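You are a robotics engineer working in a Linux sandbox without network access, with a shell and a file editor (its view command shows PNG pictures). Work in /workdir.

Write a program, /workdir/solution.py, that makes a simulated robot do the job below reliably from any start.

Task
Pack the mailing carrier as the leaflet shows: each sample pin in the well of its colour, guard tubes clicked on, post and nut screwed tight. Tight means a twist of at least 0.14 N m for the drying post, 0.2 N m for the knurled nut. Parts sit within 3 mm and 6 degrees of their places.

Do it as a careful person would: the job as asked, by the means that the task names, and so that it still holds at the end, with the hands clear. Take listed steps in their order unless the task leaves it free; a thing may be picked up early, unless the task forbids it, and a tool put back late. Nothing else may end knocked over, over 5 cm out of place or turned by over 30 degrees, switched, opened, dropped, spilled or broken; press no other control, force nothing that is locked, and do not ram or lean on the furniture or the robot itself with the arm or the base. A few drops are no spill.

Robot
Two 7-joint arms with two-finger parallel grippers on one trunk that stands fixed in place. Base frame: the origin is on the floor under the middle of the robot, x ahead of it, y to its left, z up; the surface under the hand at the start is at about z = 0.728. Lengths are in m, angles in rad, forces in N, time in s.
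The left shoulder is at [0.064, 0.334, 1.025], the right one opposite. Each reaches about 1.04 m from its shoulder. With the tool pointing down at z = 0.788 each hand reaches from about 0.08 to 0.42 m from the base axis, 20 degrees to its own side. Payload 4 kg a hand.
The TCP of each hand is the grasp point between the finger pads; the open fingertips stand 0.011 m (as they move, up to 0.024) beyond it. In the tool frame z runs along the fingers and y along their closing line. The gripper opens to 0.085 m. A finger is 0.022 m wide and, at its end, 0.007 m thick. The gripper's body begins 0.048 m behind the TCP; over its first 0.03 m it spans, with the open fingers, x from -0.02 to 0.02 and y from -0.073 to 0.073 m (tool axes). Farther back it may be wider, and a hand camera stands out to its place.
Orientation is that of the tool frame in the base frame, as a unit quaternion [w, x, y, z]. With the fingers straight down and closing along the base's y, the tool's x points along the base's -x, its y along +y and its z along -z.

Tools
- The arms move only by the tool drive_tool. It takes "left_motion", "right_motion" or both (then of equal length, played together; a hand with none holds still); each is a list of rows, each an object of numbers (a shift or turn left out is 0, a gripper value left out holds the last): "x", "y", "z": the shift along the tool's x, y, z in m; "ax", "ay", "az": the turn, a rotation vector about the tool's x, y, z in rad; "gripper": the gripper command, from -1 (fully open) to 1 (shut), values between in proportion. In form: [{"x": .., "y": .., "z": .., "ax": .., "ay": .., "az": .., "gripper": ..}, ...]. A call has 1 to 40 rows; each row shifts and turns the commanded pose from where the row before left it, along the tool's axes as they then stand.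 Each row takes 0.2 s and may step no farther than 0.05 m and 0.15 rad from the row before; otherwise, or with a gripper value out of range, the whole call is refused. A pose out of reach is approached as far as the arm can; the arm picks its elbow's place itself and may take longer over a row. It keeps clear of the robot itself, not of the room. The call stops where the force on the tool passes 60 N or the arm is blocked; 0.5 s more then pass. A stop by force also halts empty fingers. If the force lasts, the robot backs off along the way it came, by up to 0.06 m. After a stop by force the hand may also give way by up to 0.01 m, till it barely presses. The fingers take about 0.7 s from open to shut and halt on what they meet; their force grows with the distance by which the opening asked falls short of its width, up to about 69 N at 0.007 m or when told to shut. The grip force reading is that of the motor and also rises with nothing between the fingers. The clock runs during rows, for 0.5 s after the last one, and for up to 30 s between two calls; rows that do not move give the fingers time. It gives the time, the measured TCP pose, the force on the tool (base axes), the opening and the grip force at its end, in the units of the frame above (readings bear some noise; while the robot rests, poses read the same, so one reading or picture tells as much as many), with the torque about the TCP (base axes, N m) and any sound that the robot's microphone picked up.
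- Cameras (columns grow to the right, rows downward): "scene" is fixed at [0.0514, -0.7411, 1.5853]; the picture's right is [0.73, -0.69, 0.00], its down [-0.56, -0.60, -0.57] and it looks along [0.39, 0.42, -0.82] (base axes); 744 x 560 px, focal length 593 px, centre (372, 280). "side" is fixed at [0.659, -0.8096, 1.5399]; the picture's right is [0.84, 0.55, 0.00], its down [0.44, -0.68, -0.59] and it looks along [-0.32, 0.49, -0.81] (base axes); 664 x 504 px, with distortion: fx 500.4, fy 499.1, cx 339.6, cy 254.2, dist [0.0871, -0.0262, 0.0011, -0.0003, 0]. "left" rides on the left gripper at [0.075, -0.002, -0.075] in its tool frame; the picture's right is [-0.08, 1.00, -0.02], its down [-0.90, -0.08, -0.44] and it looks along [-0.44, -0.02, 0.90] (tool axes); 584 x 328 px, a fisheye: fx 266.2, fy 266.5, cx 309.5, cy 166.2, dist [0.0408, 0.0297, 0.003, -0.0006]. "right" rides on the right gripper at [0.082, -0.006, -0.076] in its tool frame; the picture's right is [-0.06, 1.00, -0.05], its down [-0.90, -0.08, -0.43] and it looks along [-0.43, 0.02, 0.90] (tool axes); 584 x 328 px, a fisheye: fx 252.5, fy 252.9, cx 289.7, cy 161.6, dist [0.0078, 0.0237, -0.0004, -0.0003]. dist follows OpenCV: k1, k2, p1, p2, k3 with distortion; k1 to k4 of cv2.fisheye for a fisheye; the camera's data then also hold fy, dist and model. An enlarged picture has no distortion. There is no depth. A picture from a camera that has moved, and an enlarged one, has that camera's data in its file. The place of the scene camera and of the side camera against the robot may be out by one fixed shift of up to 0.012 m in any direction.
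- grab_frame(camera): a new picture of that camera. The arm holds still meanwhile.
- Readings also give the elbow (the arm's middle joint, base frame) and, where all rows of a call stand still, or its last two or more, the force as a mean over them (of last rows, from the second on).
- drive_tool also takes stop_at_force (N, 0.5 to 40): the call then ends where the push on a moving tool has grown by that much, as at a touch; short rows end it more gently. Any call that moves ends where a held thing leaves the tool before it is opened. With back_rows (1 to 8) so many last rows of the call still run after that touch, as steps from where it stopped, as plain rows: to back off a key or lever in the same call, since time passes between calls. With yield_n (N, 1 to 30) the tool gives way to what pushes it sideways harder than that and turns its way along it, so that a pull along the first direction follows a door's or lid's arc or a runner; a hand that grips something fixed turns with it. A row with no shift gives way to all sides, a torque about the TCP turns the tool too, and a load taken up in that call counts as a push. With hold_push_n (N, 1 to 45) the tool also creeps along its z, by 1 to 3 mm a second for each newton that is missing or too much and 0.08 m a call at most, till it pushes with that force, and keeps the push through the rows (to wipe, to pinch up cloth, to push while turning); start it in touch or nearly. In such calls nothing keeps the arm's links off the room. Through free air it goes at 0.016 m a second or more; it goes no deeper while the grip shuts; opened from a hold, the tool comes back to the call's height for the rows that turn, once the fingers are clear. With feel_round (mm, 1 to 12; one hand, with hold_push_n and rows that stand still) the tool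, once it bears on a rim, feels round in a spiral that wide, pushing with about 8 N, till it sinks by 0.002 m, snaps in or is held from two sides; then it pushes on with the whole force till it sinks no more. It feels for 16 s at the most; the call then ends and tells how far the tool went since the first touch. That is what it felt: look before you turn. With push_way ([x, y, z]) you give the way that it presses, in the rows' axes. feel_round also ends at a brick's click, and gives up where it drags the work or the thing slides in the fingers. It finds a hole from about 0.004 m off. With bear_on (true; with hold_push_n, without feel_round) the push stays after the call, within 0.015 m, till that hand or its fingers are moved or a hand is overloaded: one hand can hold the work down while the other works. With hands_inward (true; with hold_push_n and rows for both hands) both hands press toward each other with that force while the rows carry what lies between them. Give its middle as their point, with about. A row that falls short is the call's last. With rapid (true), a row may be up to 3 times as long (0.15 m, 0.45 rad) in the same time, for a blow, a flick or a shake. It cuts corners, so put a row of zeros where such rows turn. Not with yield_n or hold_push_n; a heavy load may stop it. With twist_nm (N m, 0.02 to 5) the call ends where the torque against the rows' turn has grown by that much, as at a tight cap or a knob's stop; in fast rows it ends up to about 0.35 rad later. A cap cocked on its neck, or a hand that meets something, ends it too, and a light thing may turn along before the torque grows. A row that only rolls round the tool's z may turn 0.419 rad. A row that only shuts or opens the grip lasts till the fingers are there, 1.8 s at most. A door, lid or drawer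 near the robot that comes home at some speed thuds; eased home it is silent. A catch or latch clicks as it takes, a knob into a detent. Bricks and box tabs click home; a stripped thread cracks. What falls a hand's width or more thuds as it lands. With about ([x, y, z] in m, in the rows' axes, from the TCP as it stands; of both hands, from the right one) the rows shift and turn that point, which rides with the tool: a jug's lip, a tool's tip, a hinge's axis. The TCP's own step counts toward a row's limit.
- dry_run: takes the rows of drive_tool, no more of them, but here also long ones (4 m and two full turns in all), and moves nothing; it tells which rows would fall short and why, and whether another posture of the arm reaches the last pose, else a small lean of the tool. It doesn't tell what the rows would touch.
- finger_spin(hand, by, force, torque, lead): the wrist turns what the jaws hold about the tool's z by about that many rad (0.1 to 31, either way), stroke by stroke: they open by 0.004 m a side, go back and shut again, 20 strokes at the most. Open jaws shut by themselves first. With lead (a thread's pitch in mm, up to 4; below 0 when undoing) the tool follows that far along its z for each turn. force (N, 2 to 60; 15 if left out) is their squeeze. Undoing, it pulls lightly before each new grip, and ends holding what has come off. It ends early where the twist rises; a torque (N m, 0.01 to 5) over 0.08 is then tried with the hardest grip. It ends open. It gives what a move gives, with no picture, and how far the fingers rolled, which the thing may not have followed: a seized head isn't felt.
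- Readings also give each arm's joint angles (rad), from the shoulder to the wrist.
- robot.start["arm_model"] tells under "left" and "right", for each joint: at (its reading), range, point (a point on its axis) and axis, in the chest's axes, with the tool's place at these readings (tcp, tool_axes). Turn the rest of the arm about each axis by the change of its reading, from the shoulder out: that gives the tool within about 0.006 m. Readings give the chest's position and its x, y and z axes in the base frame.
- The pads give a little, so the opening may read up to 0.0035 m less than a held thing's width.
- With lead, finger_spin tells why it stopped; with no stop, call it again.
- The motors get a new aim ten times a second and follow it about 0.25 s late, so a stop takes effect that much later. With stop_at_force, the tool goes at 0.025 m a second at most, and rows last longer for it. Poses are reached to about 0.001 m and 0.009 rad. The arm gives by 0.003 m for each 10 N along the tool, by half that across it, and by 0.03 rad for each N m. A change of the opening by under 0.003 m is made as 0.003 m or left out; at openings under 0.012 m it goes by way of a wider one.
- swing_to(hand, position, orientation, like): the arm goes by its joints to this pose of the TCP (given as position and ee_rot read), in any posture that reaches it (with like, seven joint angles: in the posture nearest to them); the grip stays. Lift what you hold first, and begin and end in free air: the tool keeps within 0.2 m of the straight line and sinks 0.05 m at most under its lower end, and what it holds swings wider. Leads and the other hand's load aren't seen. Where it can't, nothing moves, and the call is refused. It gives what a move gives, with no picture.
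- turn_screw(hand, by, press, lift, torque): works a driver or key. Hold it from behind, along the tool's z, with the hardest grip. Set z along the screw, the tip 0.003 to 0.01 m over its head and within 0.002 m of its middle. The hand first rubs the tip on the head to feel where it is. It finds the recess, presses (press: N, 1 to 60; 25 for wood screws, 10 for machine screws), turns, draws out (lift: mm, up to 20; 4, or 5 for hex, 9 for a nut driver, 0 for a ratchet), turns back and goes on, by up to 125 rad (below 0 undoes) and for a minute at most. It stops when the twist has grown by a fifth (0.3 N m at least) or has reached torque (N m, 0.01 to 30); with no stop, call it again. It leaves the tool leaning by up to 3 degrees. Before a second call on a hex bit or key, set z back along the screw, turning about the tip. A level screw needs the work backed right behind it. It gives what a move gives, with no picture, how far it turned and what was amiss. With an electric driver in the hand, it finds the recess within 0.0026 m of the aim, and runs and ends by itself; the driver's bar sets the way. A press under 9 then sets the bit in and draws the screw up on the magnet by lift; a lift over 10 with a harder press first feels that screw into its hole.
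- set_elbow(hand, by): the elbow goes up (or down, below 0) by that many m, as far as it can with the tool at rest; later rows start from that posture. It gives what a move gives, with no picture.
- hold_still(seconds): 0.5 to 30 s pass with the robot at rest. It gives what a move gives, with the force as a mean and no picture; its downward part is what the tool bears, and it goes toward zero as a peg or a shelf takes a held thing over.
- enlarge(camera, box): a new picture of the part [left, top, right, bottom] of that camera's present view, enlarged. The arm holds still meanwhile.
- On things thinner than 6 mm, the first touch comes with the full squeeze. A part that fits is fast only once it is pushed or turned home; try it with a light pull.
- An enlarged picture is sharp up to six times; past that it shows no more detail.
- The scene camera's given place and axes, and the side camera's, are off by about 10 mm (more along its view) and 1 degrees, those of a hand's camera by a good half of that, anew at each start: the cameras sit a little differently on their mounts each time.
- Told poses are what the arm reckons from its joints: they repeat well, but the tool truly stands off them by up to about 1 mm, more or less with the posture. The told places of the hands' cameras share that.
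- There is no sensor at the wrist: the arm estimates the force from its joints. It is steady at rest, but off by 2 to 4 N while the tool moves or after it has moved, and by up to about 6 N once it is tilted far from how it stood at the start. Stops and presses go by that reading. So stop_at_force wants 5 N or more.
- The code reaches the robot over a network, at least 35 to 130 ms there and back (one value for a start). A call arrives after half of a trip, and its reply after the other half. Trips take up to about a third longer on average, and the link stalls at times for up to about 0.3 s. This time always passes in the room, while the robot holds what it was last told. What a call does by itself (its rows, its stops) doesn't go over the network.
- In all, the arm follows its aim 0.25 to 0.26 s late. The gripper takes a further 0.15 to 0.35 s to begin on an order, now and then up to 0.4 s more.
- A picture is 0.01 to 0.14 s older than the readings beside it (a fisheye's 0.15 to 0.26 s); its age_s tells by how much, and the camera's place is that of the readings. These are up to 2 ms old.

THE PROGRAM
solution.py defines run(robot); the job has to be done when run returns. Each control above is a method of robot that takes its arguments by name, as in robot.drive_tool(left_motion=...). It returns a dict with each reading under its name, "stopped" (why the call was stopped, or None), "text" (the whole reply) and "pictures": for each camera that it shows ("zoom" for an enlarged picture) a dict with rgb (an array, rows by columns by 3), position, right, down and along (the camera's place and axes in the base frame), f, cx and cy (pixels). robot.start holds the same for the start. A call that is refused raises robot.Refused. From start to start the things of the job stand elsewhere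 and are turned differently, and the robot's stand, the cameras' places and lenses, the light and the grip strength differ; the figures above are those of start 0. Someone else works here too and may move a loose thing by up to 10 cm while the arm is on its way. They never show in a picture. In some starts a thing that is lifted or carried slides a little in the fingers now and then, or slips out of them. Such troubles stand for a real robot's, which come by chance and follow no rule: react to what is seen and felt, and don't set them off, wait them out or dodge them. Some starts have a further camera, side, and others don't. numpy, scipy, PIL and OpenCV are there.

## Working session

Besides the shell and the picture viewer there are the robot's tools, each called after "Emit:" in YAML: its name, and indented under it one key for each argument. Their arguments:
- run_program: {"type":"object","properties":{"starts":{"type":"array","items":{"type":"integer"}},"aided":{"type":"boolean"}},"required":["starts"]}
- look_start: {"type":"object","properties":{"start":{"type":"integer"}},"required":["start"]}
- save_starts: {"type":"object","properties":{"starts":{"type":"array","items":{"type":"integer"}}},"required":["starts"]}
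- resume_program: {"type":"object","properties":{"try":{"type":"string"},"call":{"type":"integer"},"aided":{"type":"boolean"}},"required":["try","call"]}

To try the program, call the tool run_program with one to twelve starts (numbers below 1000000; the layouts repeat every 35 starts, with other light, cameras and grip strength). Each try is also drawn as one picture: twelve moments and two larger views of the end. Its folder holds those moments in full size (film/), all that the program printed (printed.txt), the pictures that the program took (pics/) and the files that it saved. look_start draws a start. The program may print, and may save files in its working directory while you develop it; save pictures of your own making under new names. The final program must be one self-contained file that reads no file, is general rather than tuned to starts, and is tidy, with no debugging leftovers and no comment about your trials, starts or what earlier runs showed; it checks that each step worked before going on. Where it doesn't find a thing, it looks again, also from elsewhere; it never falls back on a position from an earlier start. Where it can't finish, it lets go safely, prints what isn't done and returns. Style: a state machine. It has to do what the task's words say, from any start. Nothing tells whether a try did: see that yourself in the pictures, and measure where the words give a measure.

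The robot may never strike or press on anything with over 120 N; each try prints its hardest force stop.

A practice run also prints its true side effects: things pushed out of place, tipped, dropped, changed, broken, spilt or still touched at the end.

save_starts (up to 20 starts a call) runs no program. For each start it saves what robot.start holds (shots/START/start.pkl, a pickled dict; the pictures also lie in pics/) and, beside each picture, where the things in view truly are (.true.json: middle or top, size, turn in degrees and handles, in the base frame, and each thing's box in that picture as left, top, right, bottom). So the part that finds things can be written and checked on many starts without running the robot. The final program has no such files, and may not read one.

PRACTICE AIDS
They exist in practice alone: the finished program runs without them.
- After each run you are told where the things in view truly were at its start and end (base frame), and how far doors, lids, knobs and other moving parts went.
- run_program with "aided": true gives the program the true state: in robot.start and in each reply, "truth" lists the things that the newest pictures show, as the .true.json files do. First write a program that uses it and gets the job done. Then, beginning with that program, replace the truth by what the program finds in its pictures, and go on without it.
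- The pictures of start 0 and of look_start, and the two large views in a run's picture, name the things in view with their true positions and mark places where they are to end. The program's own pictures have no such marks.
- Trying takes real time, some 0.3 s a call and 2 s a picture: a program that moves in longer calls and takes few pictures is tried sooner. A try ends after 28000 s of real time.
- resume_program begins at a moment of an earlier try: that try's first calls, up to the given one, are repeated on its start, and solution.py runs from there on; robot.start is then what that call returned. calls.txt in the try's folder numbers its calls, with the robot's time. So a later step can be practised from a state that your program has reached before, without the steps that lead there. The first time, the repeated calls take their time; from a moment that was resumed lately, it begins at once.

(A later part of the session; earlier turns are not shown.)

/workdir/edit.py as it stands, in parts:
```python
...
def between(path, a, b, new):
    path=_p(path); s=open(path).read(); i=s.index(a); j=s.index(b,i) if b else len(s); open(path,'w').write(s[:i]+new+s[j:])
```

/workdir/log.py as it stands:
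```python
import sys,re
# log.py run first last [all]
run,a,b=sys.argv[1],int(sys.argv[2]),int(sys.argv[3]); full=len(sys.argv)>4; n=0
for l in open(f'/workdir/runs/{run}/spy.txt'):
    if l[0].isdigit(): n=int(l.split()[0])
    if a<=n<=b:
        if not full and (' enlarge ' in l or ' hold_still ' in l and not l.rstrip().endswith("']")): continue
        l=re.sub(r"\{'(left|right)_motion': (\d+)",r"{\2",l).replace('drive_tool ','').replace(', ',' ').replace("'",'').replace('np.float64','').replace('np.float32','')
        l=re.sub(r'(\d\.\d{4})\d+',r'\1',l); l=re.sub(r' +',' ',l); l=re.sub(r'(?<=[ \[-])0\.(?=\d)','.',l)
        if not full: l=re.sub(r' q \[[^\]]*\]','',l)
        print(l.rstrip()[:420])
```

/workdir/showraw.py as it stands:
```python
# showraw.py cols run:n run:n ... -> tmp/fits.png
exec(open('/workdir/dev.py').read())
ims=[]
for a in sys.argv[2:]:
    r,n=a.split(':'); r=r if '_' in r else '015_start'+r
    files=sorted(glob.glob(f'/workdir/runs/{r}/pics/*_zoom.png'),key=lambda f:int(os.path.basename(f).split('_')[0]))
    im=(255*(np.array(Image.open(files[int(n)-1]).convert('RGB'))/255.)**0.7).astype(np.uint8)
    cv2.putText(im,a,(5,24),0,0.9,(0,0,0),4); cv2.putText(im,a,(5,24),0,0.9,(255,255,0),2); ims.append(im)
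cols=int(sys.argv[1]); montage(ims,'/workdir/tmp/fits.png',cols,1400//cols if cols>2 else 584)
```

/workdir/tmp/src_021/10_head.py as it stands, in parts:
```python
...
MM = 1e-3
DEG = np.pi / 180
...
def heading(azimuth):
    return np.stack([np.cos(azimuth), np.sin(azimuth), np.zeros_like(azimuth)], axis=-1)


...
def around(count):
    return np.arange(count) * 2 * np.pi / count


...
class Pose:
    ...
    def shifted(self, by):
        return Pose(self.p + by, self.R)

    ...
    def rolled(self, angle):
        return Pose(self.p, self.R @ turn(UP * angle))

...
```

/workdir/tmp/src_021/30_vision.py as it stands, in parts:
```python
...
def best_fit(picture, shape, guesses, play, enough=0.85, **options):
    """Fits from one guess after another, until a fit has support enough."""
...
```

```bash
cd /workdir && cat runs/021_start75/printed.txt | head -40; grep -n "# " runs/021_start75/spy.txt | grep -v "twist\|carrier\|held" | tail -30 | cut -c1-200
```

```text
take: [682] the fingers met something
approach: [714] the tube is not where it was
check: [977] the carrier is not where it was
tighten: [1304] the carrier is not where it was
carry: [1308] stopped in row 11 (right hand): the force on the tool passed its limit at 79 N (the readings are from after the stop); the commanded pose is now the measured one
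carry: [1311] stopped in row 6 (right hand): the force on the tool passed its limit at 80 N (the readings are from after the stop); the commanded pose is now the measured one
carry: [1314] stopped in row 7 (right hand): the force on the tool passed its limit at 83 N (the readings are from after the stop); the commanded pose is now the measured one
carry: [1317] stopped in row 7 (right hand): the force on the tool passed its limit at 77 N (the readings are from after the stop); the commanded pose is now the measured one
carry: [1320] stopped in row 7 (right hand): the force on the tool passed its limit at 77 N (the readings are from after the stop); the commanded pose is now the measured one
carry: [1323] stopped in row 7 (right hand): the force on the tool passed its limit at 89 N (the readings are from after the stop); the commanded pose is now the measured one
carry: [1326] stopped in row 7 (right hand): the force on the tool passed its limit at 99 N (the readings are from after the stop); the commanded pose is now the measured one
carry: [1329] stopped in row 7 (right hand): the force on the tool passed its limit at 73 N (the readings are from after the stop); the commanded pose is now the measured one
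carry: [1332] stopped in row 7 (right hand): the force on the tool passed its limit at 72 N (the readings are from after the stop); the commanded pose is now the measured one
carry: [1335] stopped in row 8 (right hand): the force on the tool passed its limit at 91 N (the readings are from after the stop); the commanded pose is now the measured one
carry: [1338] stopped in row 7 (right hand): the force on the tool passed its limit at 91 N (the readings are from after the stop); the commanded pose is now the measured one
carry: [1341] stopped in row 7 (right hand): the force on the tool passed its limit at 72 N (the readings are from after the stop); the commanded pose is now the measured one
carry: [1344] stopped in row 5 (right hand): the force on the tool passed its limit at 60 N (the readings are from after the stop); the commanded pose is now the measured one
carry: [1346] a pose is out of the arm's reach
carry: [1347] a pose is out of the arm's reach
carry: [1348] a pose is out of the arm's reach
carry: [1349] a pose is out of the arm's reach
not done: nut
sim 2278.1 calls 1353 real 4410 {'drive_tool': 2504, 'hold_still': 356, 'enlarge': 417, 'set_elbow': 14} cpu 489
1942:   # STATE recover
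1946:   # SETBACK stopped in row 7 (right hand): the force on the tool passed its limit at 83 N (the readings are from after the stop); the commanded pose is now the measured one
1947:   # STATE recover
1951:   # SETBACK stopped in row 7 (right hand): the force on the tool passed its limit at 77 N (the readings are from after the stop); the commanded pose is now the measured one
1952:   # STATE recover
1956:   # SETBACK stopped in row 7 (right hand): the force on the tool passed its limit at 77 N (the readings are from after the stop); the commanded pose is now the measured one
1957:   # STATE recover
1961:   # SETBACK stopped in row 7 (right hand): the force on the tool passed its limit at 89 N (the readings are from after the stop); the commanded pose is now the measured one
1962:   # STATE recover
1966:   # SETBACK stopped in row 7 (right hand): the force on the tool passed its limit at 99 N (the readings are from after the stop); the commanded pose is now the measured one
1967:   # STATE recover
1971:   # SETBACK stopped in row 7 (right hand): the force on the tool passed its limit at 73 N (the readings are from after the stop); the commanded pose is now the measured one
1972:   # STATE recover
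1976:   # SETBACK stopped in row 7 (right hand): the force on the tool passed its limit at 72 N (the readings are from after the stop); the commanded pose is now the measured one
1977:   # STATE recover
1981:   # SETBACK stopped in row 8 (right hand): the force on the tool passed its limit at 91 N (the readings are from after the stop); the commanded pose is now the measured one
1982:   # STATE recover
1986:   # SETBACK stopped in row 7 (right hand): the force on the tool passed its limit at 91 N (the readings are from after the stop); the commanded pose is now the measured one
1987:   # STATE recover
1991:   # SETBACK stopped in row 7 (right hand): the force on the tool passed its limit at 72 N (the readings are from after the stop); the commanded pose is now the measured one
1992:   # STATE recover
1996:   # SETBACK stopped in row 5 (right hand): the force on the tool passed its limit at 60 N (the readings are from after the stop); the commanded pose is now the measured one
1997:   # STATE recover
2000:   # SETBACK a pose is out of the arm's reach
2001:   # STATE recover
2003:   # SETBACK a pose is out of the arm's reach
2004:   # STATE recover
2006:   # SETBACK a pose is out of the arm's reach
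2007:   # STATE recover
2009:   # SETBACK a pose is out of the arm's reach
```

```bash
cd /workdir && for s in 70 71 72 73 74 75 76 77 78 79 80 81; do echo -n "$s: stops $(grep -c 'torque grew' runs/021_start$s/spy.txt) first: "; grep -m1 'torque grew' runs/021_start$s/spy.txt | cut -c1-20 | tr '\n' ' '; echo; done; grep -n "# idle" runs/021_start79/spy.txt | cut -c1-250; cat hooks.py | head -80
```

```text
70: stops 0 first: 
71: stops 41 first: 899 1293.7 tighten/p 
72: stops 0 first: 
73: stops 2 first: 902 1507.2 tighten/p 
74: stops 41 first: 1309 2065.9 tighten/ 
75: stops 2 first: 1296 2166.5 tighten/ 
76: stops 0 first: 
77: stops 0 first: 
78: stops 4 first: 1239 2002.1 tighten/ 
79: stops 1 first: 1652 2687.8 tighten/ 
80: stops 0 first: 
81: stops 48 first: 849 1186.5 tighten/p 
1275:   # idle [] 0.02
1695:   # idle [] 0.14
2275:   # idle [] 0.14
2922:   # idle [] 0.09


# ---- dev hooks ----
import pickle, time, traceback
np.set_printoptions(precision=4, suppress=True, linewidth=200)
PICS = []
_look = Arm.look
def _logged_look(self, point, radius):
    pic = _look(self, point, radius)
    if pic is not None:
        d = {k: v for k, v in pic.data.items() if k != 'rgb'}
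        PICS.append(dict(n=self.robot.last_zoom, side=self.side, data=d, cam=(pic.camera.p, pic.camera.R), tool=(pic.tool.p, pic.tool.R), opening=float(self.opening), point=point, radius=radius,
                         by=[f.name for f in traceback.extract_stack()[-5:-1]]))
        pic.n = self.robot.last_zoom
    return pic
Arm.look = _logged_look
class Spy:
    def __init__(s, robot):
        s._r = robot; s.start = robot.start; s.Refused = robot.Refused; s.n = 0; s.t = 0; s.real = {}; s.log = open('spy.txt', 'w'); s.last_zoom = 0; s.truth = robot.start.get('truth')
    def __getattr__(s, name):
        def call(**kw):
            t = time.time(); s.n += 1
            try: r = getattr(s._r, name)(**kw)
            except s.Refused as e:
                print(s.n, name, 'REFUSED', e, file=s.log, flush=True); raise
            s.real[name] = s.real.get(name, 0) + time.time() - t; s.t = r.get('time', s.t)
            if r.get('truth'): s.truth = r['truth']
            if 'zoom' in r['pictures']: s.last_zoom += 1
            h = kw.get('hand') or kw.get('camera') or ('left' if 'left_motion' in kw else 'right')
            by = [f.name for f in traceback.extract_stack()[-7:-2] if f.name not in ('drive', 'move', '_logged_look', 'wrapper', 'run', 'main', 'settle', 'go', '<module>', '_run_code')][-3:]
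            args = {k: (len(v) if k.endswith('motion') else v) for k, v in kw.items() if k not in ('hand', 'camera', 'like', 'orientation')}
            if h + '_position' in r:
                extra = [l for l in r['text'].split('\n') if not l.startswith(('left_', 'right_', 'chest', 'time', 'truth')) and 'joints allow' not in l]
                info = f"p {r[h+'_position']} F {r[h+'_force']} M {r[h+'_moment']} w {r[h+'_opening']} {r[h+'_finger_force']} q {np.round(r[h+'_joint angles'],1).tolist()} {extra or ''}"
            else: info = f'pic {s.last_zoom}'
            print(s.n, s.t, '/'.join(by), name, h[0], args, info, file=s.log, flush=True)
            return r
        return call
def finish_dev(robot, t0, extra=None):
    pickle.dump((PICS, extra), open('pics.pkl', 'wb'))
    print('real', round(time.time() - t0), {k: round(v) for k, v in robot.real.items()}, 'cpu', round(time.process_time()))

SPY = None
def DEBUG(*a):
    print('   #', *[np.round(x, 2) if isinstance(x, (float, np.ndarray, np.floating)) else x for x in a], file=SPY.log, flush=True)
FITS = []
_fit_pose = fit_pose
def fit_pose(picture, shape, guess, play, axes=np.eye(3), **kw):
    f = _fit_pose(picture, shape, guess, play, axes, **kw)
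    st = [x.name for x in traceback.extract_stack()]
    if 'scan' not in st and 'spot_carrier' not in st and picture is not None:
        by = [n for n in st if hasattr(Packer, n)][-1]
        d = (f.pose.outward(shape.middle) - guess.outward(shape.middle)) @ axes / MM
        if all(g['n'] != picture.n or g['support'] < f.support - 0.03 for g in FITS[-30:]):
            DEBUG('fit', by, 'pic', picture.n, 'sup', f.support, 'shown', f.shown, 'moved', d, 'deg', angle_between(f.pose.axis, guess.axis) / DEG)
        FITS.append(dict(n=picture.n, by=by, lathes=[(l.outside, l.bore, l.at) for l in shape.lathes], pose=(f.pose.p, f.pose.R), guess=(guess.p, guess.R), support=f.support))
    return f
_plan = Planner.plan
def _logged_plan(self, part, *a):
    t = time.process_time(); p = _plan(self, part, *a)
    DEBUG('plan', part.kind, part.well, np.round(part.middle * 1e3), part.pose.axis, p and f"{p.grip.arm.side} tilt {round(np.arcsin(p.grip.tool.R[2,0]) / DEG)} w {round(p.grip.opening * 1e3)} cost {p.grip.cost:.1f} {p.cost:.1f} to {np.round(p.goal.p, 3).tolist()}", 'cpu', time.process_time() - t)
    return p
Planner.plan = _logged_plan
_scan = Survey.scan
def scan(self, *a):
    def names(): return {(p.kind[0:2] + str('' if p.well is None else p.well), bool(p.support), tuple(np.round(p.middle * 1e3).astype(int).tolist()), round(p.support, 2)) for p in self.cell.parts}
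    def only(A, B): return [(x[0], x[2], x[3]) for x in A if not any(x[:2] == y[:2] and length(np.subtract(x[2], y[2])) < 8 for y in B)]
    A = names(); _scan(self, *a); B = names()
    if only(A, B) or only(B, A): DEBUG('scan pic', SPY.last_zoom, 'gone', only(A, B), 'new', only(B, A), 'missing', self.missing())
Survey.scan = scan
import sys
def _after(name, log):
    inner = getattr(Packer, name)
    def wrapper(self, *a):
        r = inner(self, *a); log(self, r, sys._getframe(1)); return r
    wrapper.__name__ = name; setattr(Packer, name, wrapper)
def _off(P): return (P.plan.part.pose.p - P.seat(P.plan.step)) / MM
_after('fasten', lambda P, r, f: DEBUG('inserted', P.plan.part.kind, _off(P)))
_after('measure_fitted', lambda P, r, f: DEBUG('fitted', P.plan.part.kind, _off(P), angle_between(P.plan.part.pose.axis, UP) / DEG, 'carrier', P.cell.carrier.pose.p / MM, azimuth_of(P.cell.carrier.pose.R[:, 0]) / DEG, P.cell.carrier.support))
_after('idle_twist', lambda P, r, f: DEBUG('idle []', r))
```

```bash
cd /workdir && sed -n '80,140p' hooks.py | cut -c1-260; sed -n '1725,1775p' runs/021_start79/spy.txt | grep -v "enlarge\|hold_still\|# fit " | sed -E "s/drive_tool//; s/'push_way': \[([^]]{5})[^,]*, ([^]]{5})[^,]*,[^]]*\]/way \1 \2/; s/ q \[[^]]*\]//" | cut -c1-230
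```

```text
_after('idle_twist', lambda P, r, f: DEBUG('idle []', r))
_after('measure_carrier', lambda P, r, f: f.f_code.co_name == 'tighten' and DEBUG('twist', f.f_locals['twists'][0], 'dragged', angle_between(f.f_locals['before'], P.cell.carrier.pose.R[:, 0]) / DEG, 'slid', f.f_locals['slid'] / MM, 'push', f.f_locals['push']))
_sb = Setback.__init__
def _sb_init(self, text):
    DEBUG('SETBACK', text); Exception.__init__(self, f'[{SPY.n}] {text}')
Setback.__init__ = _sb_init
import io
class _Out(pickle.Pickler):
    def persistent_id(s, o):
        if isinstance(o, Spy): return 'SPY'
        if isinstance(o, type) and globals().get(o.__name__) is o and o.__module__ == Pose.__module__: return o.__name__
class _In(pickle.Unpickler):
    def persistent_load(s, k): return globals()[k]
def _keep(name):
    inner = getattr(Packer, name)
    def state(self):
        if SPY.n: _Out(open(f'state_{SPY.n}.pkl', 'wb')).dump((self, name))
        if SPY.t > LIMIT: raise RuntimeError('time limit')
        DEBUG('STATE', name)
        return inner(self)
    state.__name__ = name
    setattr(Packer, name, state)
for _n in ('approach', 'align', 'recover'): _keep(_n)
LIMIT, RESUME = 3600, []
def run(robot):
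    global SPY
    t0 = time.time(); SPY = Spy(robot)
    if RESUME:
        import base64, zlib
        r = robot.hold_still(seconds=0.5)
        n, (P, name) = min(((n, _In(io.BytesIO(zlib.decompress(base64.b64decode(b)))).load()) for n, b in RESUME),
                           key=lambda x: sum(length(a.tool.p - r[a.side + '_position']) for a in x[1][0].cell.arms))
        SPY.n = n + 1
        P.find_base = getattr(P, name); P.survey.__dict__.setdefault('refuted', []); P.planner.__dict__.setdefault('tried', []); P.plan.grip.__dict__.setdefault('bite', 0.004)
    else: P = Packer(SPY)
    try: main(P)
    except Exception: print(traceback.format_exc())
    c = P.cell
    print('sim', SPY.t, 'calls', SPY.n, end=' ')
    finish_dev(SPY, t0, P.survey and dict(scale=P.planner.mm / MM, base=(c.carrier.pose.p, c.carrier.pose.R), table=c.table, fits=FITS, edges=P.survey.edges, sheet=P.survey.sheet,
        hues=list(P.survey.hues.values()), parts=[(p.kind, p.well, p.pose.p, p.pose.R) for p in c.parts], free=P.planner.free_places))
def main(P): P.run()
   # twist 0.03 dragged 0.04 slid -0.13 push 14
1186 1877.6 tighten/press  l {'left_motion': 14, 'hold_push_n': 14, way -0.00 -0.00, 'twist_nm': 0.6} p [0.635, 0.2071, 0.8783] F [-4.9, 1.8, 14.6] M [-0.14, 0.21, 0.18] w 0.0297 48.0 
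   # twist 0.04 dragged 0.06 slid -0.17 push 14
1189 1882.7 tighten/press  l {'left_motion': 14, 'hold_push_n': 14, way -0.00 -0.00, 'twist_nm': 0.6} p [0.6355, 0.207, 0.8775] F [-3.3, 1.6, 12.8] M [-0.04, 0.11, 0.11] w 0.0297 46.7 
   # twist -0.03 dragged 0.04 slid -0.23 push 14
1192 1887.8 tighten/press  l {'left_motion': 14, 'hold_push_n': 14, way -0.01 -0.00, 'twist_nm': 0.6} p [0.636, 0.2063, 0.8765] F [-2.0, 0.7, 13.4] M [-0.12, 0.04, 0.27] w 0.0293 46.1 
   # twist 0.13 dragged 0.07 slid 0.6 push 14
1195 1893.3 tighten/press  l {'left_motion': 14, 'hold_push_n': 14, way -0.00 -0.00, 'twist_nm': 0.6} p [0.6358, 0.206, 0.8762] F [-4.3, 1.1, 14.8] M [-0.13, -0.09, 0.35] w 0.0297 45.2 
   # twist 0.21 dragged 0.04 slid 1.45 push 14
1198 1898.5 tighten/press  l {'left_motion': 14, 'hold_push_n': 14, way -0.00 -0.00, 'twist_nm': 0.6} p [0.6355, 0.2058, 0.8761] F [-0.9, 1.9, 14.1] M [-0.26, 0.07, 0.46] w 0.0297 45.2 
   # twist 0.32 dragged 0.06 slid 1.24 push 14
1201 1902.8 tighten/press  l {'left_motion': 10, 'hold_push_n': 14, way -0.00 -0.00, 'twist_nm': 0.6} p [0.6353, 0.2057, 0.8759] F [-1.7, 2.6, 13.7] M [-0.28, -0.04, 0.39] w 0.0297 45.7 
   # twist 0.25 dragged 0.04 slid 1.54 push 14
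1204 1909.1 tighten/press  l {'left_motion': 14, 'hold_push_n': 14, way -0.00 -0.00, 'twist_nm': 0.6} p [0.6349, 0.2057, 0.8755] F [-1.9, 1.8, 12.6] M [-0.3, -0.14, 0.49] w 0.0297 45.2 
   # twist 0.35 dragged 0.07 slid 1.81 push 14
1207 1913.3 tighten/press  l {'left_motion': 10, 'hold_push_n': 14, way -0.00 0.001, 'twist_nm': 0.6} p [0.6346, 0.206, 0.8738] F [3.0, 1.5, 12.1] M [-0.24, 0.28, 0.19] w 0.0297 44.8 
   # twist 0.05 dragged 0.04 slid 2.29 push 14
1210 1916.9 let_go/ease_off/press  l {'left_motion': 6, 'hold_push_n': 4, way -0.00 0.000} p [0.6346, 0.206, 0.8735] F [4.1, 0.9, 3.0] M [-0.37, 0.09, 0.19] w 0.0297 44.8 
1211 1922.8 take_again/wind_back/let_go  l {'left_motion': 24} p [0.6328, 0.2093, 0.8722] F [1.2, 0.2, 1.5] M [-0.07, 0.41, 0.19] w 0.0425 0.0 
   # fitted nut [-0.05 -0.34  0.13] 0.56 carrier [634.71 207.67 725.09] -2.36 0.46
1215 1934.1 tighten/take_again  l {'left_motion': 2} p [0.6348, 0.2081, 0.8789] F [-0.6, 1.6, 0.9] M [-0.28, 0.12, 0.18] w 0.0425 0.1 
```

```bash
cd /workdir && python log.py 021_start75 966 985 | sed -E "s/push_way: \[[^]]*\]//" | cut -c1-200; echo ......; python log.py 021_start75 1296 1308 | sed -E "s/push_way: \[[^]]*\]//" | cut -c1-260; echo .....;  python log.py 021_start73 896 912 | sed -E "s/push_way: \[[^]]*\]//" | cut -c1-260
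```

```text
 # fit measure_carrier pic 307 sup .31 shown .75 moved [1.98 .47 2.2 ] deg .0
 # fit measure_carrier pic 307 sup .72 shown .75 moved [1.89 .56 .08] deg .0
 # twist .25 dragged 5.21 slid .34 push 14
967 1575.0 tighten/press r {10 hold_push_n: 23  twist_nm: .6} p [.6415 -.0516 .8205] F [-1.6 -.3 23.2] M [-.07 .03 .37] w .0245 60.9
 # fit measure_carrier pic 308 sup .27 shown .75 moved [2.35 .54 2.98] deg .0
 # fit measure_carrier pic 308 sup .71 shown .74 moved [2.13 .63 .04] deg .0
 # twist .36 dragged 6.16 slid .42 push 23
970 1580.2 tighten/press r {10 hold_push_n: 32  twist_nm: .6} p [.6431 -.051 .8204] F [-1.4 -.4 31.6] M [-.2 .06 .57] w .0245 61.3
 # fit measure_carrier pic 309 sup .29 shown .74 moved [1.77 .75 1.17] deg .0
 # fit measure_carrier pic 309 sup .74 shown .74 moved [ 1.78 .64 -.26] deg .0
 # twist .56 dragged 6.78 slid .64 push 32
973 1584.6 let_go/ease_off/press r {6 hold_push_n: 4 } p [.6406 -.0524 .8204] F [1.8 3.4 4.8] M [-.07 -.58 -.05] w .0245 61.5
974 1586.2 check/let_go r {1} p [.6406 -.0524 .8203] F [-1.2 1.9 -.6] M [-.18 -.25 -.11] w .036 .1
975 1587.7 check/rise r {5} p [.6377 -.0537 .865] F [-.7 .2 -1.5] M [.09 -.08 -.08] w .036 .1
 # fit measure_carrier pic 310 sup .38 shown .98 moved [-1.92 -1.05 .93] deg .0
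 # SETBACK the carrier is not where it was
 # STATE recover
978 1597.0 state/recover/rise r {4} p [.6372 -.0536 .9051] F [-.1 .9 -1.0] M [-.1 .03 -.06] w .036 .0
979 1598.8 find_carrier/look_down/travel r {4} p [.5673 -.0815 1.0055] F [-.4 -.7 -.3] M [.21 -.12 .09] w .0853 .1
 # plan post None [642. -52. 795.] [-.02 0. 1. ] right tilt 1 w 36 cost 1.1 1.9 to [.642 -.052 .82] cpu .36
982 1605.0 inspect/look_down/travel r {2} p [.5703 -.082 .9262] F [-1.6 -.2 .4] M [-.03 -.17 -.04] w .0853 .1
 # plan post None [642. -52. 794.] [-0. 0. 1.] right tilt 0 w 36 cost 1.0 1.7 to [.642 -.052 .82] cpu .36
 # STATE approach
985 1609.0 state/approach/travel r {4} p [.6417 -.0511 .889] F [-.2 -.3 -.5] M [.15 -.04 -.04] w .0367 .0
......
1296 2166.5 tighten/press r {14 hold_push_n: 32  twist_nm: .6} p [.6505 -.0498 .866] F [-3.9 .4 1.5] M [-.1 -.33 -.06] w .0277 60.5 [stopped in row 7 (right hand): the torque grew by the amount asked; the commanded pose is now the measured one]
 # fit measure_carrier pic 405 sup .68 shown .87 moved [ 1.27 -.18 .16] deg .0
 # twist -.05 dragged 1.62 slid .99 push 32
1299 2170.9 tighten/press r {14 hold_push_n: 32  twist_nm: .6} p [.6526 -.0486 .8659] F [-2.7 -1.3 3.5] M [.69 -.14 .03] w .0277 60.4 [stopped in row 8 (right hand): the torque grew by the amount asked; the commanded pose is now the measured one]
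 # fit measure_carrier pic 406 sup .68 shown .87 moved [2.01 .87 .07] deg .0
 # twist .04 dragged 1.39 slid .94 push 32
1302 2178.0 tighten/press r {14 hold_push_n: 32  twist_nm: .6} p [.6574 -.0465 .8657] F [-1.7 .9 31.2] M [-.74 .4 .34] w .0277 61.1
 # fit measure_carrier pic 407 sup .23 shown .89 moved [ .45 -.45 2.12] deg .0
 # SETBACK the carrier is not where it was
 # STATE recover
1305 2189.7 recover/ease_off/press r {6 hold_push_n: 4 } p [.6549 -.0476 .865] F [.3 .8 2.8] M [.06 -.35 .14] w .0277 60.4
1306 2191.8 state/recover/rise r {4} p [.6548 -.0482 .9032] F [-1.8 .3 -10.7] M [.01 -.22 -.09] w .0277 60.4
1307 2193.2 carry/rise r {4} p [.6549 -.0484 .9433] F [-.8 -.2 -12.9] M [.08 -.16 -.07] w .0277 59.9
1308 2196.3 carry/travel r {11} p [.5755 -.1285 .8673] F [-.9 1.3 -10.5] M [-.18 -.12 .02] w .0284 61.9 [stops so far: 1 the hardest at 79 N stopped in row 11 (right hand): the force on the tool passed its limit at 79 N (the readings are from after the stop); 
 # SETBACK stopped in row 11 (right hand): the force on the tool passed its limit at 79 N (the readings are from after the stop); the commanded pose is now the measured one
 # STATE recover
.....
896 1497.0 tighten/press l {14 hold_push_n: 14  twist_nm: .6} p [.5948 .0755 .8262] F [-6.1 2.0 14.5] M [.3 -.07 .13] w .0256 75.7
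 # fit measure_carrier pic 282 sup .65 shown .74 moved [ .17 .04 -.29] deg .0
 # twist .05 dragged .04 slid .28 push 14
899 1502.2 tighten/press l {14 hold_push_n: 14  twist_nm: .6} p [.5949 .0756 .8261] F [-4.7 3.0 13.0] M [.14 .0 .05] w .0256 76.0
 # fit measure_carrier pic 283 sup .66 shown .76 moved [ .16 -.11 -.14] deg .0
 # twist -.03 dragged .1 slid -.02 push 14
902 1507.2 tighten/press l {14 hold_push_n: 14  twist_nm: .6} p [.5953 .0756 .826] F [-.9 1.6 .9] M [-.21 -.07 .23] w .0256 75.7 [stopped in row 14 (left hand): the torque grew by the amount asked; the commanded pose is now the measured one]
 # fit measure_carrier pic 284 sup .65 shown .76 moved [ .19 -.01 -.03] deg .0
 # twist .15 dragged .56 slid -.05 push 14
905 1514.0 tighten/press l {14 hold_push_n: 14  twist_nm: .6} p [.5973 .0734 .826] F [-1.2 -2.3 14.7] M [.12 .03 .72] w .0256 75.8
 # fit measure_carrier pic 285 sup .14 shown .72 moved [ 1.24 -1.26 1.3 ] deg .0
 # fit measure_carrier pic 285 sup .2 shown .73 moved [ 1.11 -1.29 2.04] deg .0
 # fit measure_carrier pic 285 sup .35 shown .72 moved [ .89 -1.4 .77] deg .0
 # SETBACK the carrier is not where it was
 # STATE recover
908 1523.8 recover/ease_off/press l {6 hold_push_n: 4 } p [.5971 .0734 .8261] F [.4 -2.7 3.2] M [.0 -.28 .41] w .0256 76.1
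909 1525.0 state/recover/let_go l {1} p [.5954 .076 .8237] F [-1.5 -2.0 1.8] M [.23 .0 .14] w .0384 .0
910 1526.4 state/recover/rise l {4} p [.5955 .0755 .8637] F [-.3 2.0 1.6] M [-.19 .09 -.01] w .0384 .0
911 1528.1 find_carrier/look_down/travel l {5} p [.5703 .1369 1.0097] F [-2.4 1.0 1.3] M [-.22 -.34 .14] w .0848 .0
```

```bash
cd /workdir && cat edit.py && python - <<'EOF'
from edit import *
f='src/90_machine.py'
between(f,'''        guesses = (carrier.pose.rolled(-angle * DEG) for angle''','''        if fit.support < (0.4 if self.plan''','''        fits = []
        for shift in (0.0, *4 * MM * heading(around(6))):
            guesses = (carrier.pose.shifted(shift).rolled(-angle * DEG) for angle in sorted(range(-28, 29, 4), key=abs))
            fits.append(best_fit(picture, shape, guesses, [5 * MM, 5 * MM, 2 * MM, 1e-5, 1e-5, 0.1],
                                 carrier.support - 0.06, screens=screens))
            if fits[-1].support > min(0.7 * carrier.support, 0.5):
                break
        fit = max(fits, key=lambda fit: fit.support)
''')
EOF
sed -n '/def measure_carrier/,/def carry/p' src/90_machine.py; sed -n '/^def best_fit/,/^def /p' src/30_vision.py src/40_search.py
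```

```text
def _p(path): return '/workdir/'+(path if '.' in path else f'src/{path}.py')
def sub(path, old, new, count=1):
    path=_p(path); s=open(path).read(); assert old in s, (path, old[:60]); open(path,'w').write(s.replace(old,new,count))
def between(path, a, b, new):
    path=_p(path); s=open(path).read(); i=s.index(a); j=s.index(b,i) if b else len(s); open(path,'w').write(s[:i]+new+s[j:])
    def measure_carrier(self):
        """Measures the base and what stands on it. They show through the cover, too."""
        arm, carrier, shape = self.arm, self.cell.carrier, self.uncovered
        picture = arm.look(carrier.pose.outward(shape.middle), shape.reach)
        screens = [arm.load] if arm.load and arm.load.kind != "cover" else []
        fits = []
        for shift in (0.0, *4 * MM * heading(around(6))):
            guesses = (carrier.pose.shifted(shift).rolled(-angle * DEG) for angle in sorted(range(-28, 29, 4), key=abs))
            fits.append(best_fit(picture, shape, guesses, [5 * MM, 5 * MM, 2 * MM, 1e-5, 1e-5, 0.1],
                                 carrier.support - 0.06, screens=screens))
            if fits[-1].support > min(0.7 * carrier.support, 0.5):
                break
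        fit = max(fits, key=lambda fit: fit.support)
        if fit.support < (0.4 if self.plan.part.kind in UNDER_COVER else 0.25):
            carrier.support = 0.0
            raise Setback("the carrier is not where it was")
        carrier.pose, carrier.support = fit.pose, fit.support

    def carry(self):
def best_fit(picture, shape, guesses, play, enough=0.85, **options):
    """Fits from one guess after another, until a fit has support enough."""
    fits = []
    for guess in guesses:
        fits.append(fit_pose(picture, shape, guess, play, **options))
        if fits[-1].support > enough:
            break
    return max(fits, key=lambda fit: fit.support)


# ---------------------------------------------------------------------------------------------
# Finding things in pictures
# ---------------------------------------------------------------------------------------------

STANDING = [np.eye(3)]
LYING = [turn_onto(UP, axis) for axis in heading(around(36))]
LEANING = [turn_onto(UP, unit(axis + UP * rise)) for axis in heading(around(30)) for rise in (-0.45, 0.45, 1.2)]
UPSIDE_DOWN = [turn([np.pi, 0, 0])]


def edge_directions(image, grain):
```

```bash
cd /workdir && cat runs/021_start73/printed.txt | cut -c1-200 | head -30; python log.py 021_start73 955 1000 | sed -E "s/push_way: \[[^]]*\]//" | cut -c1-230
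```

```text
tighten: [907] the carrier is not where it was
align: [979] the cover has left the fingers
choose: [998] there is no cover that can be taken
choose: [998] there is no cover that can be taken
choose: [998] there is no cover that can be taken
choose: [998] there is no cover that can be taken
choose: [998] there is no cover that can be taken
choose: [998] there is no cover that can be taken
choose: [998] there is no cover that can be taken
choose: [998] there is no cover that can be taken
choose: [998] there is no cover that can be taken
choose: [998] there is no cover that can be taken
choose: [998] there is no cover that can be taken
choose: [998] there is no cover that can be taken
choose: [998] there is no cover that can be taken
not done: cover, washer, nut
sim 1754.3 calls 1000 real 3023 {'drive_tool': 1234, 'set_elbow': 21, 'hold_still': 225, 'enlarge': 322} cpu 493
 # fit measure_carrier pic 294 sup .68 shown .97 moved [-.45 -.09 -.04] deg .0
 # fit measure_fitted pic 295 sup .81 shown 1.0 moved [-.04 .03 .12] deg .06
 # fitted post [-.06 -.02 .12] .06 carrier [599.36 73.11 721.98] -20.87 .68
 # plan cover None [765. -39. 772.] [-0. -0. 1.] left tilt 20 w 50 cost 1.4 2.0 to [.594 .076 .847] cpu .1
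958 1611.7 inspect/look_down/travel l {12} p [.7153 .0015 .9291] F [-1.8 .7 .8] M [.03 -.24 .06] w .0852 .0
 # plan cover None [765. -39. 772.] [-0. -0. 1.] left tilt 20 w 50 cost 1.5 2.1 to [.594 .076 .847] cpu .1
 # STATE approach
961 1615.0 state/approach/travel l {2} p [.76 -.0352 .9012] F [-.9 -.4 1.1] M [-.11 -.02 .06] w .05 .0
 # fit approach pic 297 sup .96 shown .92 moved [-.16 -.1 -.28] deg .0
 # plan cover None [765. -39. 772.] [ 0. -0. 1.] left tilt 20 w 50 cost 1.5 2.1 to [.594 .076 .847] cpu .06
964 1617.2 take/travel l {1} p [.7597 -.0363 .9016] F [-.9 -.1 1.3] M [-.11 .07 .03] w .05 .0
965 1618.4 take l {3} p [.7598 -.0358 .861] F [-1.7 2.1 2.2] M [-.15 .03 -.02] w .05 .0
 # fit take pic 298 sup .92 shown .93 moved [-.01 .15 .18] deg .0
968 1621.6 take l {6 stop_at_force: 7} p [.7592 -.0355 .8309] F [-.9 1.7 2.0] M [-.13 .05 -.05] w .05 .2
969 1623.5 take/close_fingers/grip l {1} p [.759 -.0357 .8316] F [-1.0 1.2 1.5] M [-.16 .06 .01] w .0376 45.8
970 1625.1 carry/rise l {4} p [.7595 -.0357 .8711] F [-.5 1.2 -1.2] M [-.25 .1 -.05] w .0376 46.4
 # fit measure_load pic 299 sup .84 shown .88 moved [-.22 -.03 .94] deg .09
 # plan cover None [765. -39. 811.] [ 0. -0. 1.] left tilt 20 w 50 cost 1.5 2.1 to [.593 .077 .847] cpu .02
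973 1629.8 carry/travel l {12} p [.5932 .076 .9805] F [-2.3 .7 -.3] M [.13 -.12 -.01] w .0372 46.0
 # STATE align
 # fit measure_load pic 300 sup .85 shown .87 moved [-2.04 .01 5.06] deg .1
 # fit measure_carrier pic 301 sup .55 shown 1.0 moved [-.05 .05 .35] deg .0
977 1641.6 state/align l {8} p [.5935 .0762 .9528] F [-2.4 .8 2.2] M [-.04 -.03 .06] w .0308 .1 [stopped in row 5 (left hand): the held thing left the tool; the commanded pose is now the measured one]
 # SETBACK the cover has left the fingers
 # STATE recover
980 1644.1 state/recover/let_go l {1} p [.5935 .0762 .9528] F [-2.4 .9 2.2] M [-.04 -.02 .06] w .05 .2
981 1645.7 inspect/look_down/travel l {2} p [.5487 .1111 .9303] F [-3.4 -.5 2.2] M [.07 -.42 .07] w .0852 .0
984 1666.7 inspect/look_down/travel l {1} p [.5874 .1101 .9302] F [-2.0 .7 1.3] M [.09 -.14 -.12] w .0852 .1
987 1689.1 inspect/look_down/travel l {2} p [.5262 .1446 .9308] F [-.8 .5 .6] M [-.07 .03 -.02] w .0852 .1
990 1707.8 inspect/look_down/travel l {2} p [.5312 .0801 .9302] F [-2.2 1.4 .3] M [-.11 -.13 .14] w .0852 .1
993 1728.0 visit/look_down/travel l {4} p [.5483 .1141 1.0593] F [-3.7 2.1 3.0] M [-.41 -.41 .0] w .0852 .1
 # scan pic 307 gone [(co (600 73 772) .0)] new [(co (602 157 862) .51) (co (669 80 852) .55)] missing 0
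 # SETBACK there is no cover that can be taken
 # STATE recover
 # SETBACK there is no cover that can be taken
 # STATE recover
 # SETBACK there is no cover that can be taken
 # STATE recover
 # SETBACK there is no cover that can be taken
 # STATE recover
 # SETBACK there is no cover that can be taken
 # STATE recover
 # SETBACK there is no cover that can be taken
 # STATE recover
 # SETBACK there is no cover that can be taken
 # STATE recover
 # SETBACK there is no cover that can be taken
 # STATE recover
 # SETBACK there is no cover that can be taken
 # STATE recover
 # SETBACK there is no cover that can be taken
 # STATE recover
 # SETBACK there is no cover that can be taken
 # STATE recover
 # SETBACK there is no cover that can be taken
 # STATE recover
 # SETBACK there is no cover that can be taken
 # STATE recover
999 1753.4 finish/park l {11} p [.3151 .4475 1.0609] F [-3.2 2.6 .5] M [-.46 -.39 .03] w .0852 .0
1000 1754.3 finish/park/lift_elbow set_elbow l {by: .3} p [.3154 .448 1.0606] F [-3.1 2.6 .3] M [-.5 -.34 .0] w .0852 .1 [left hand out of reach approached as far as the arm can: row 1]
```

```bash
cd /workdir && python showraw.py 3 021_start73:300 021_start73:302 021_start73:303 021_start73:304 021_start73:305 021_start73:306 && cat src/20_shapes.py | sed -n '1,158p'
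```

```text
# ---------------------------------------------------------------------------------------------
# Shapes of the parts and of the hand
# ---------------------------------------------------------------------------------------------

class Lathe:
    """A solid of revolution about z, from (radius, height) corners that run bottom to top."""

    def __init__(self, outside, bore=(), at=(0, 0, 0), scale=MM):
        self.outside = np.array(outside, float) * scale
        self.bore = np.array(bore, float).reshape(-1, 2) * scale
        self.at = np.array(at, float) * scale
        self.radius = self.outside[:, 0].max()

    def scaled(self, scale):
        return Lathe(self.outside, self.bore, self.at, scale)

    def contains(self, points):
        x, y, z = np.moveaxis(points - self.at, -1, 0)
        r = np.hypot(x, y)
        inside = (r < self.radius) & (z > self.outside[0, 1]) & (z < self.outside[-1, 1])
        r, z = r[inside], z[inside]
        solid = r < np.interp(z, self.outside[:, 1], self.outside[:, 0]) - 0.03 * MM
        if len(self.bore):
            solid &= r > np.interp(z, self.bore[:, 1], self.bore[:, 0]) + 0.03 * MM
        inside[inside] = solid
        return inside

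    def edges(self, eye):
        """Points and tangents of the corner circles, and of the flanks as seen from eye."""
        points, tangents = [], []
        for r, z in np.vstack([self.outside, self.bore]):
            if r > 2 * MM:
                angles = around(int(18 * np.sqrt(r / MM)))
                points.append(r * heading(angles) + z * UP)
                tangents.append(heading(angles + np.pi / 2))
        to_eye = flat(eye - self.at)
        for (r, low), (upper_r, high) in itertools.pairwise(self.outside):
            if r == upper_r and r < length(to_eye) and high - low > 2 * MM:
                heights = np.arange(low + 0.5 * MM, high, 0.8 * MM)
                for side in (-1, 1):
                    foot = r * heading(azimuth_of(to_eye) + side * np.arccos(r / length(to_eye)))
                    points.append(foot + heights[:, None] * UP)
                    tangents.append(np.tile(UP, (len(heights), 1)))
        return np.vstack(points) + self.at, np.vstack(tangents)

    def skin(self):
        """Points all over the outside, a few millimetres apart."""
        step = 3 * MM if self.radius < 20 * MM else 6 * MM
        corners = np.vstack([self.outside, [0.0, self.outside[-1, 1]]])
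        rings = [ring for a, b in itertools.pairwise(corners)
                 for ring in np.linspace(a, b, int(length(b - a) / step) + 1, endpoint=False)]
        return np.vstack([r * heading(around(int(6.3 * r / step) + 1)) + z * UP
                          for r, z in rings]) + self.at


class Shape:
    """A part: lathes with parallel axes. Its origin is the middle of its foot."""

    SIGHT_STEPS = np.geomspace(0.4 * MM, 110 * MM, 26)

    def __init__(self, *lathes):
        self.lathes = lathes
        self.radius = max(lathe.radius for lathe in lathes)
        self.height = max(lathe.outside[-1, 1] + lathe.at[2] for lathe in lathes)
        self.middle = UP * self.height / 2
        self.reach = np.hypot(self.radius, self.height / 2)

    def scaled(self, scale):
        return Shape(*(lathe.scaled(scale) for lathe in self.lathes))

    def joined(self, other, at):
        return Shape(*self.lathes, *(Lathe(lathe.outside, lathe.bore, lathe.at + at, 1.0)
                                     for lathe in other.lathes))

    @cached_property
    def skin(self):
        return np.vstack([lathe.skin() for lathe in self.lathes])

    def envelops(self, points, margin):
        x, y, z = np.moveaxis(points - self.middle, -1, 0)
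        return (np.hypot(x, y) < self.radius + margin) & (np.abs(z) < self.height / 2 + 2 * margin)

    def contains(self, points):
        return np.any([lathe.contains(points) for lathe in self.lathes], axis=0)

    def hides(self, points, eye):
        ways = unit(eye - points)
        clear = np.maximum(((self.middle - points) * ways).sum(axis=1) - self.reach, 0.0)
        sight = points[:, None] + ways[:, None] * (clear[:, None] + self.SIGHT_STEPS)[..., None]
        within = self.envelops(sight, 0.0)
        within[within] = self.contains(sight[within])
        return within.any(axis=1)

    def edges(self, pose, eye):
        """The edges that show from eye when the shape stands at pose."""
        eye = pose.inward(eye)
        points, tangents = map(np.vstack, zip(*(lathe.edges(eye) for lathe in self.lathes)))
        shown = ~self.hides(points, eye)
        return pose.outward(points[shown]), tangents[shown] @ pose.R.T

    def footing(self, pose):
        """The spot under the middle, level with the lowest point."""
        return flat(pose.outward(self.middle)) + UP * pose.outward(self.skin)[:, 2].min()

    def resting(self, R, spot):
        """The pose with that turn and that footing."""
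        return Pose(spot - self.footing(Pose(np.zeros(3), R)), R)


WELL_CIRCLE, WELL_FLOOR, WELL_TOP = 45.0, 19.7, 29.5

SHAPES = {
    "base": Shape(
        Lathe([(69.95, 1.1), (69.95, 14.7), (60.9, 14.7), (60.9, 18.2), (59.5, WELL_FLOOR),
               (3.7, WELL_FLOOR), (3.7, 31.1), (2.8, 32.5)]),
        *(Lathe([(12.62, WELL_FLOOR), (12.62, WELL_TOP)],
                bore=[(7.74, WELL_FLOOR), (7.74, 28.5), (8.86, WELL_TOP)],
                at=WELL_CIRCLE * heading(angle)) for angle in around(6))),
    "pin": Shape(Lathe([(6.6, 0), (7.55, 1), (7.55, 9.7), (11.25, 9.7), (11.25, 19.7), (7.97, 19.7),
                        (7.97, 25.4), (6.85, 26.5), (1.5, 26.5), (1.5, 32), (0.56, 32), (0.56, 45)])),
    "tube": Shape(Lathe([(11.2, 0), (11.2, 28.2), (11.2, 32.55), (10.23, 33.5)])),
    "post": Shape(Lathe([(12.14, 0), (12.14, 15.1), (12.14, 51.1), (12.14, 70.4), (3.7, 70.4),
                         (3.7, 107.7), (2.8, 108.9)])),
    "cover": Shape(Lathe([(64.7, 0), (64.7, 77.4), (17.8, 77.4), (17.8, 93)], bore=[(4.4, 77.4), (4.4, 93)])),
    "washer": Shape(Lathe([(13.03, 0), (13.03, 8.35)],
                          bore=[(5.15, 0), (4.16, 0.8), (4.16, 7.55), (5.15, 8.35)])),
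    "nut": Shape(Lathe([(9, 0), (9, 4.5), (13.9, 4.5), (13.9, 17.5)],
                       bore=[(5.3, 0), (4.15, 1.1), (4.15, 17.5)])),
}


def fingertip(opening):
    """How far the fingertips stand beyond the TCP; the fingers swing on links."""
    return np.sqrt(0.05715 ** 2 - (opening / 2 - 0.0055) ** 2) - 0.033


def hand_boxes(opening, camera):
    """Boxes (low corner, high corner) in the tool frame that enclose the hand. Pads come first."""
    half, tip = opening / 2 / MM, fingertip(opening) / MM
    finger = [((-11, 0, -38), (11, 7.5, 0)), ((-8, 7.5, -42), (8, 14, -6.5)),
              ((-15, 0, -62), (15, 33, -40)), ((-19, 0, -82), (19, 42, -58))]
    one = np.array(finger) + [0, half, tip]
    both = np.stack([one, np.sort(one * [1, -1, 1], axis=1)], axis=1).reshape(-1, 2, 3)
    body = [((-20, -72, -105), (20, 72, -48)), ((-39, -39, -170), (39, 39, -103)),
            ((-47, -47, -360), (47, 47, -170)), ((-58, -20, -125), (-32, 20, -85)),
            ((38, -48, -172), (88, 48, -138)), camera / MM + [(-22, -19, -40), (22, 19, 5)]]
    return np.vstack([both, body]) * MM


def box_gaps(points, boxes):
    """For each box, the distance to the nearest of the points."""
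    if not len(points):
        return np.full(len(boxes), np.inf)
    points, boxes = points.astype(np.float32).T[None], boxes.astype(np.float32)[..., None]
    beyond = np.maximum(np.maximum(boxes[:, 0] - points, points - boxes[:, 1]), 0)
    return np.sqrt((beyond * beyond).sum(axis=1).min(axis=1))
```

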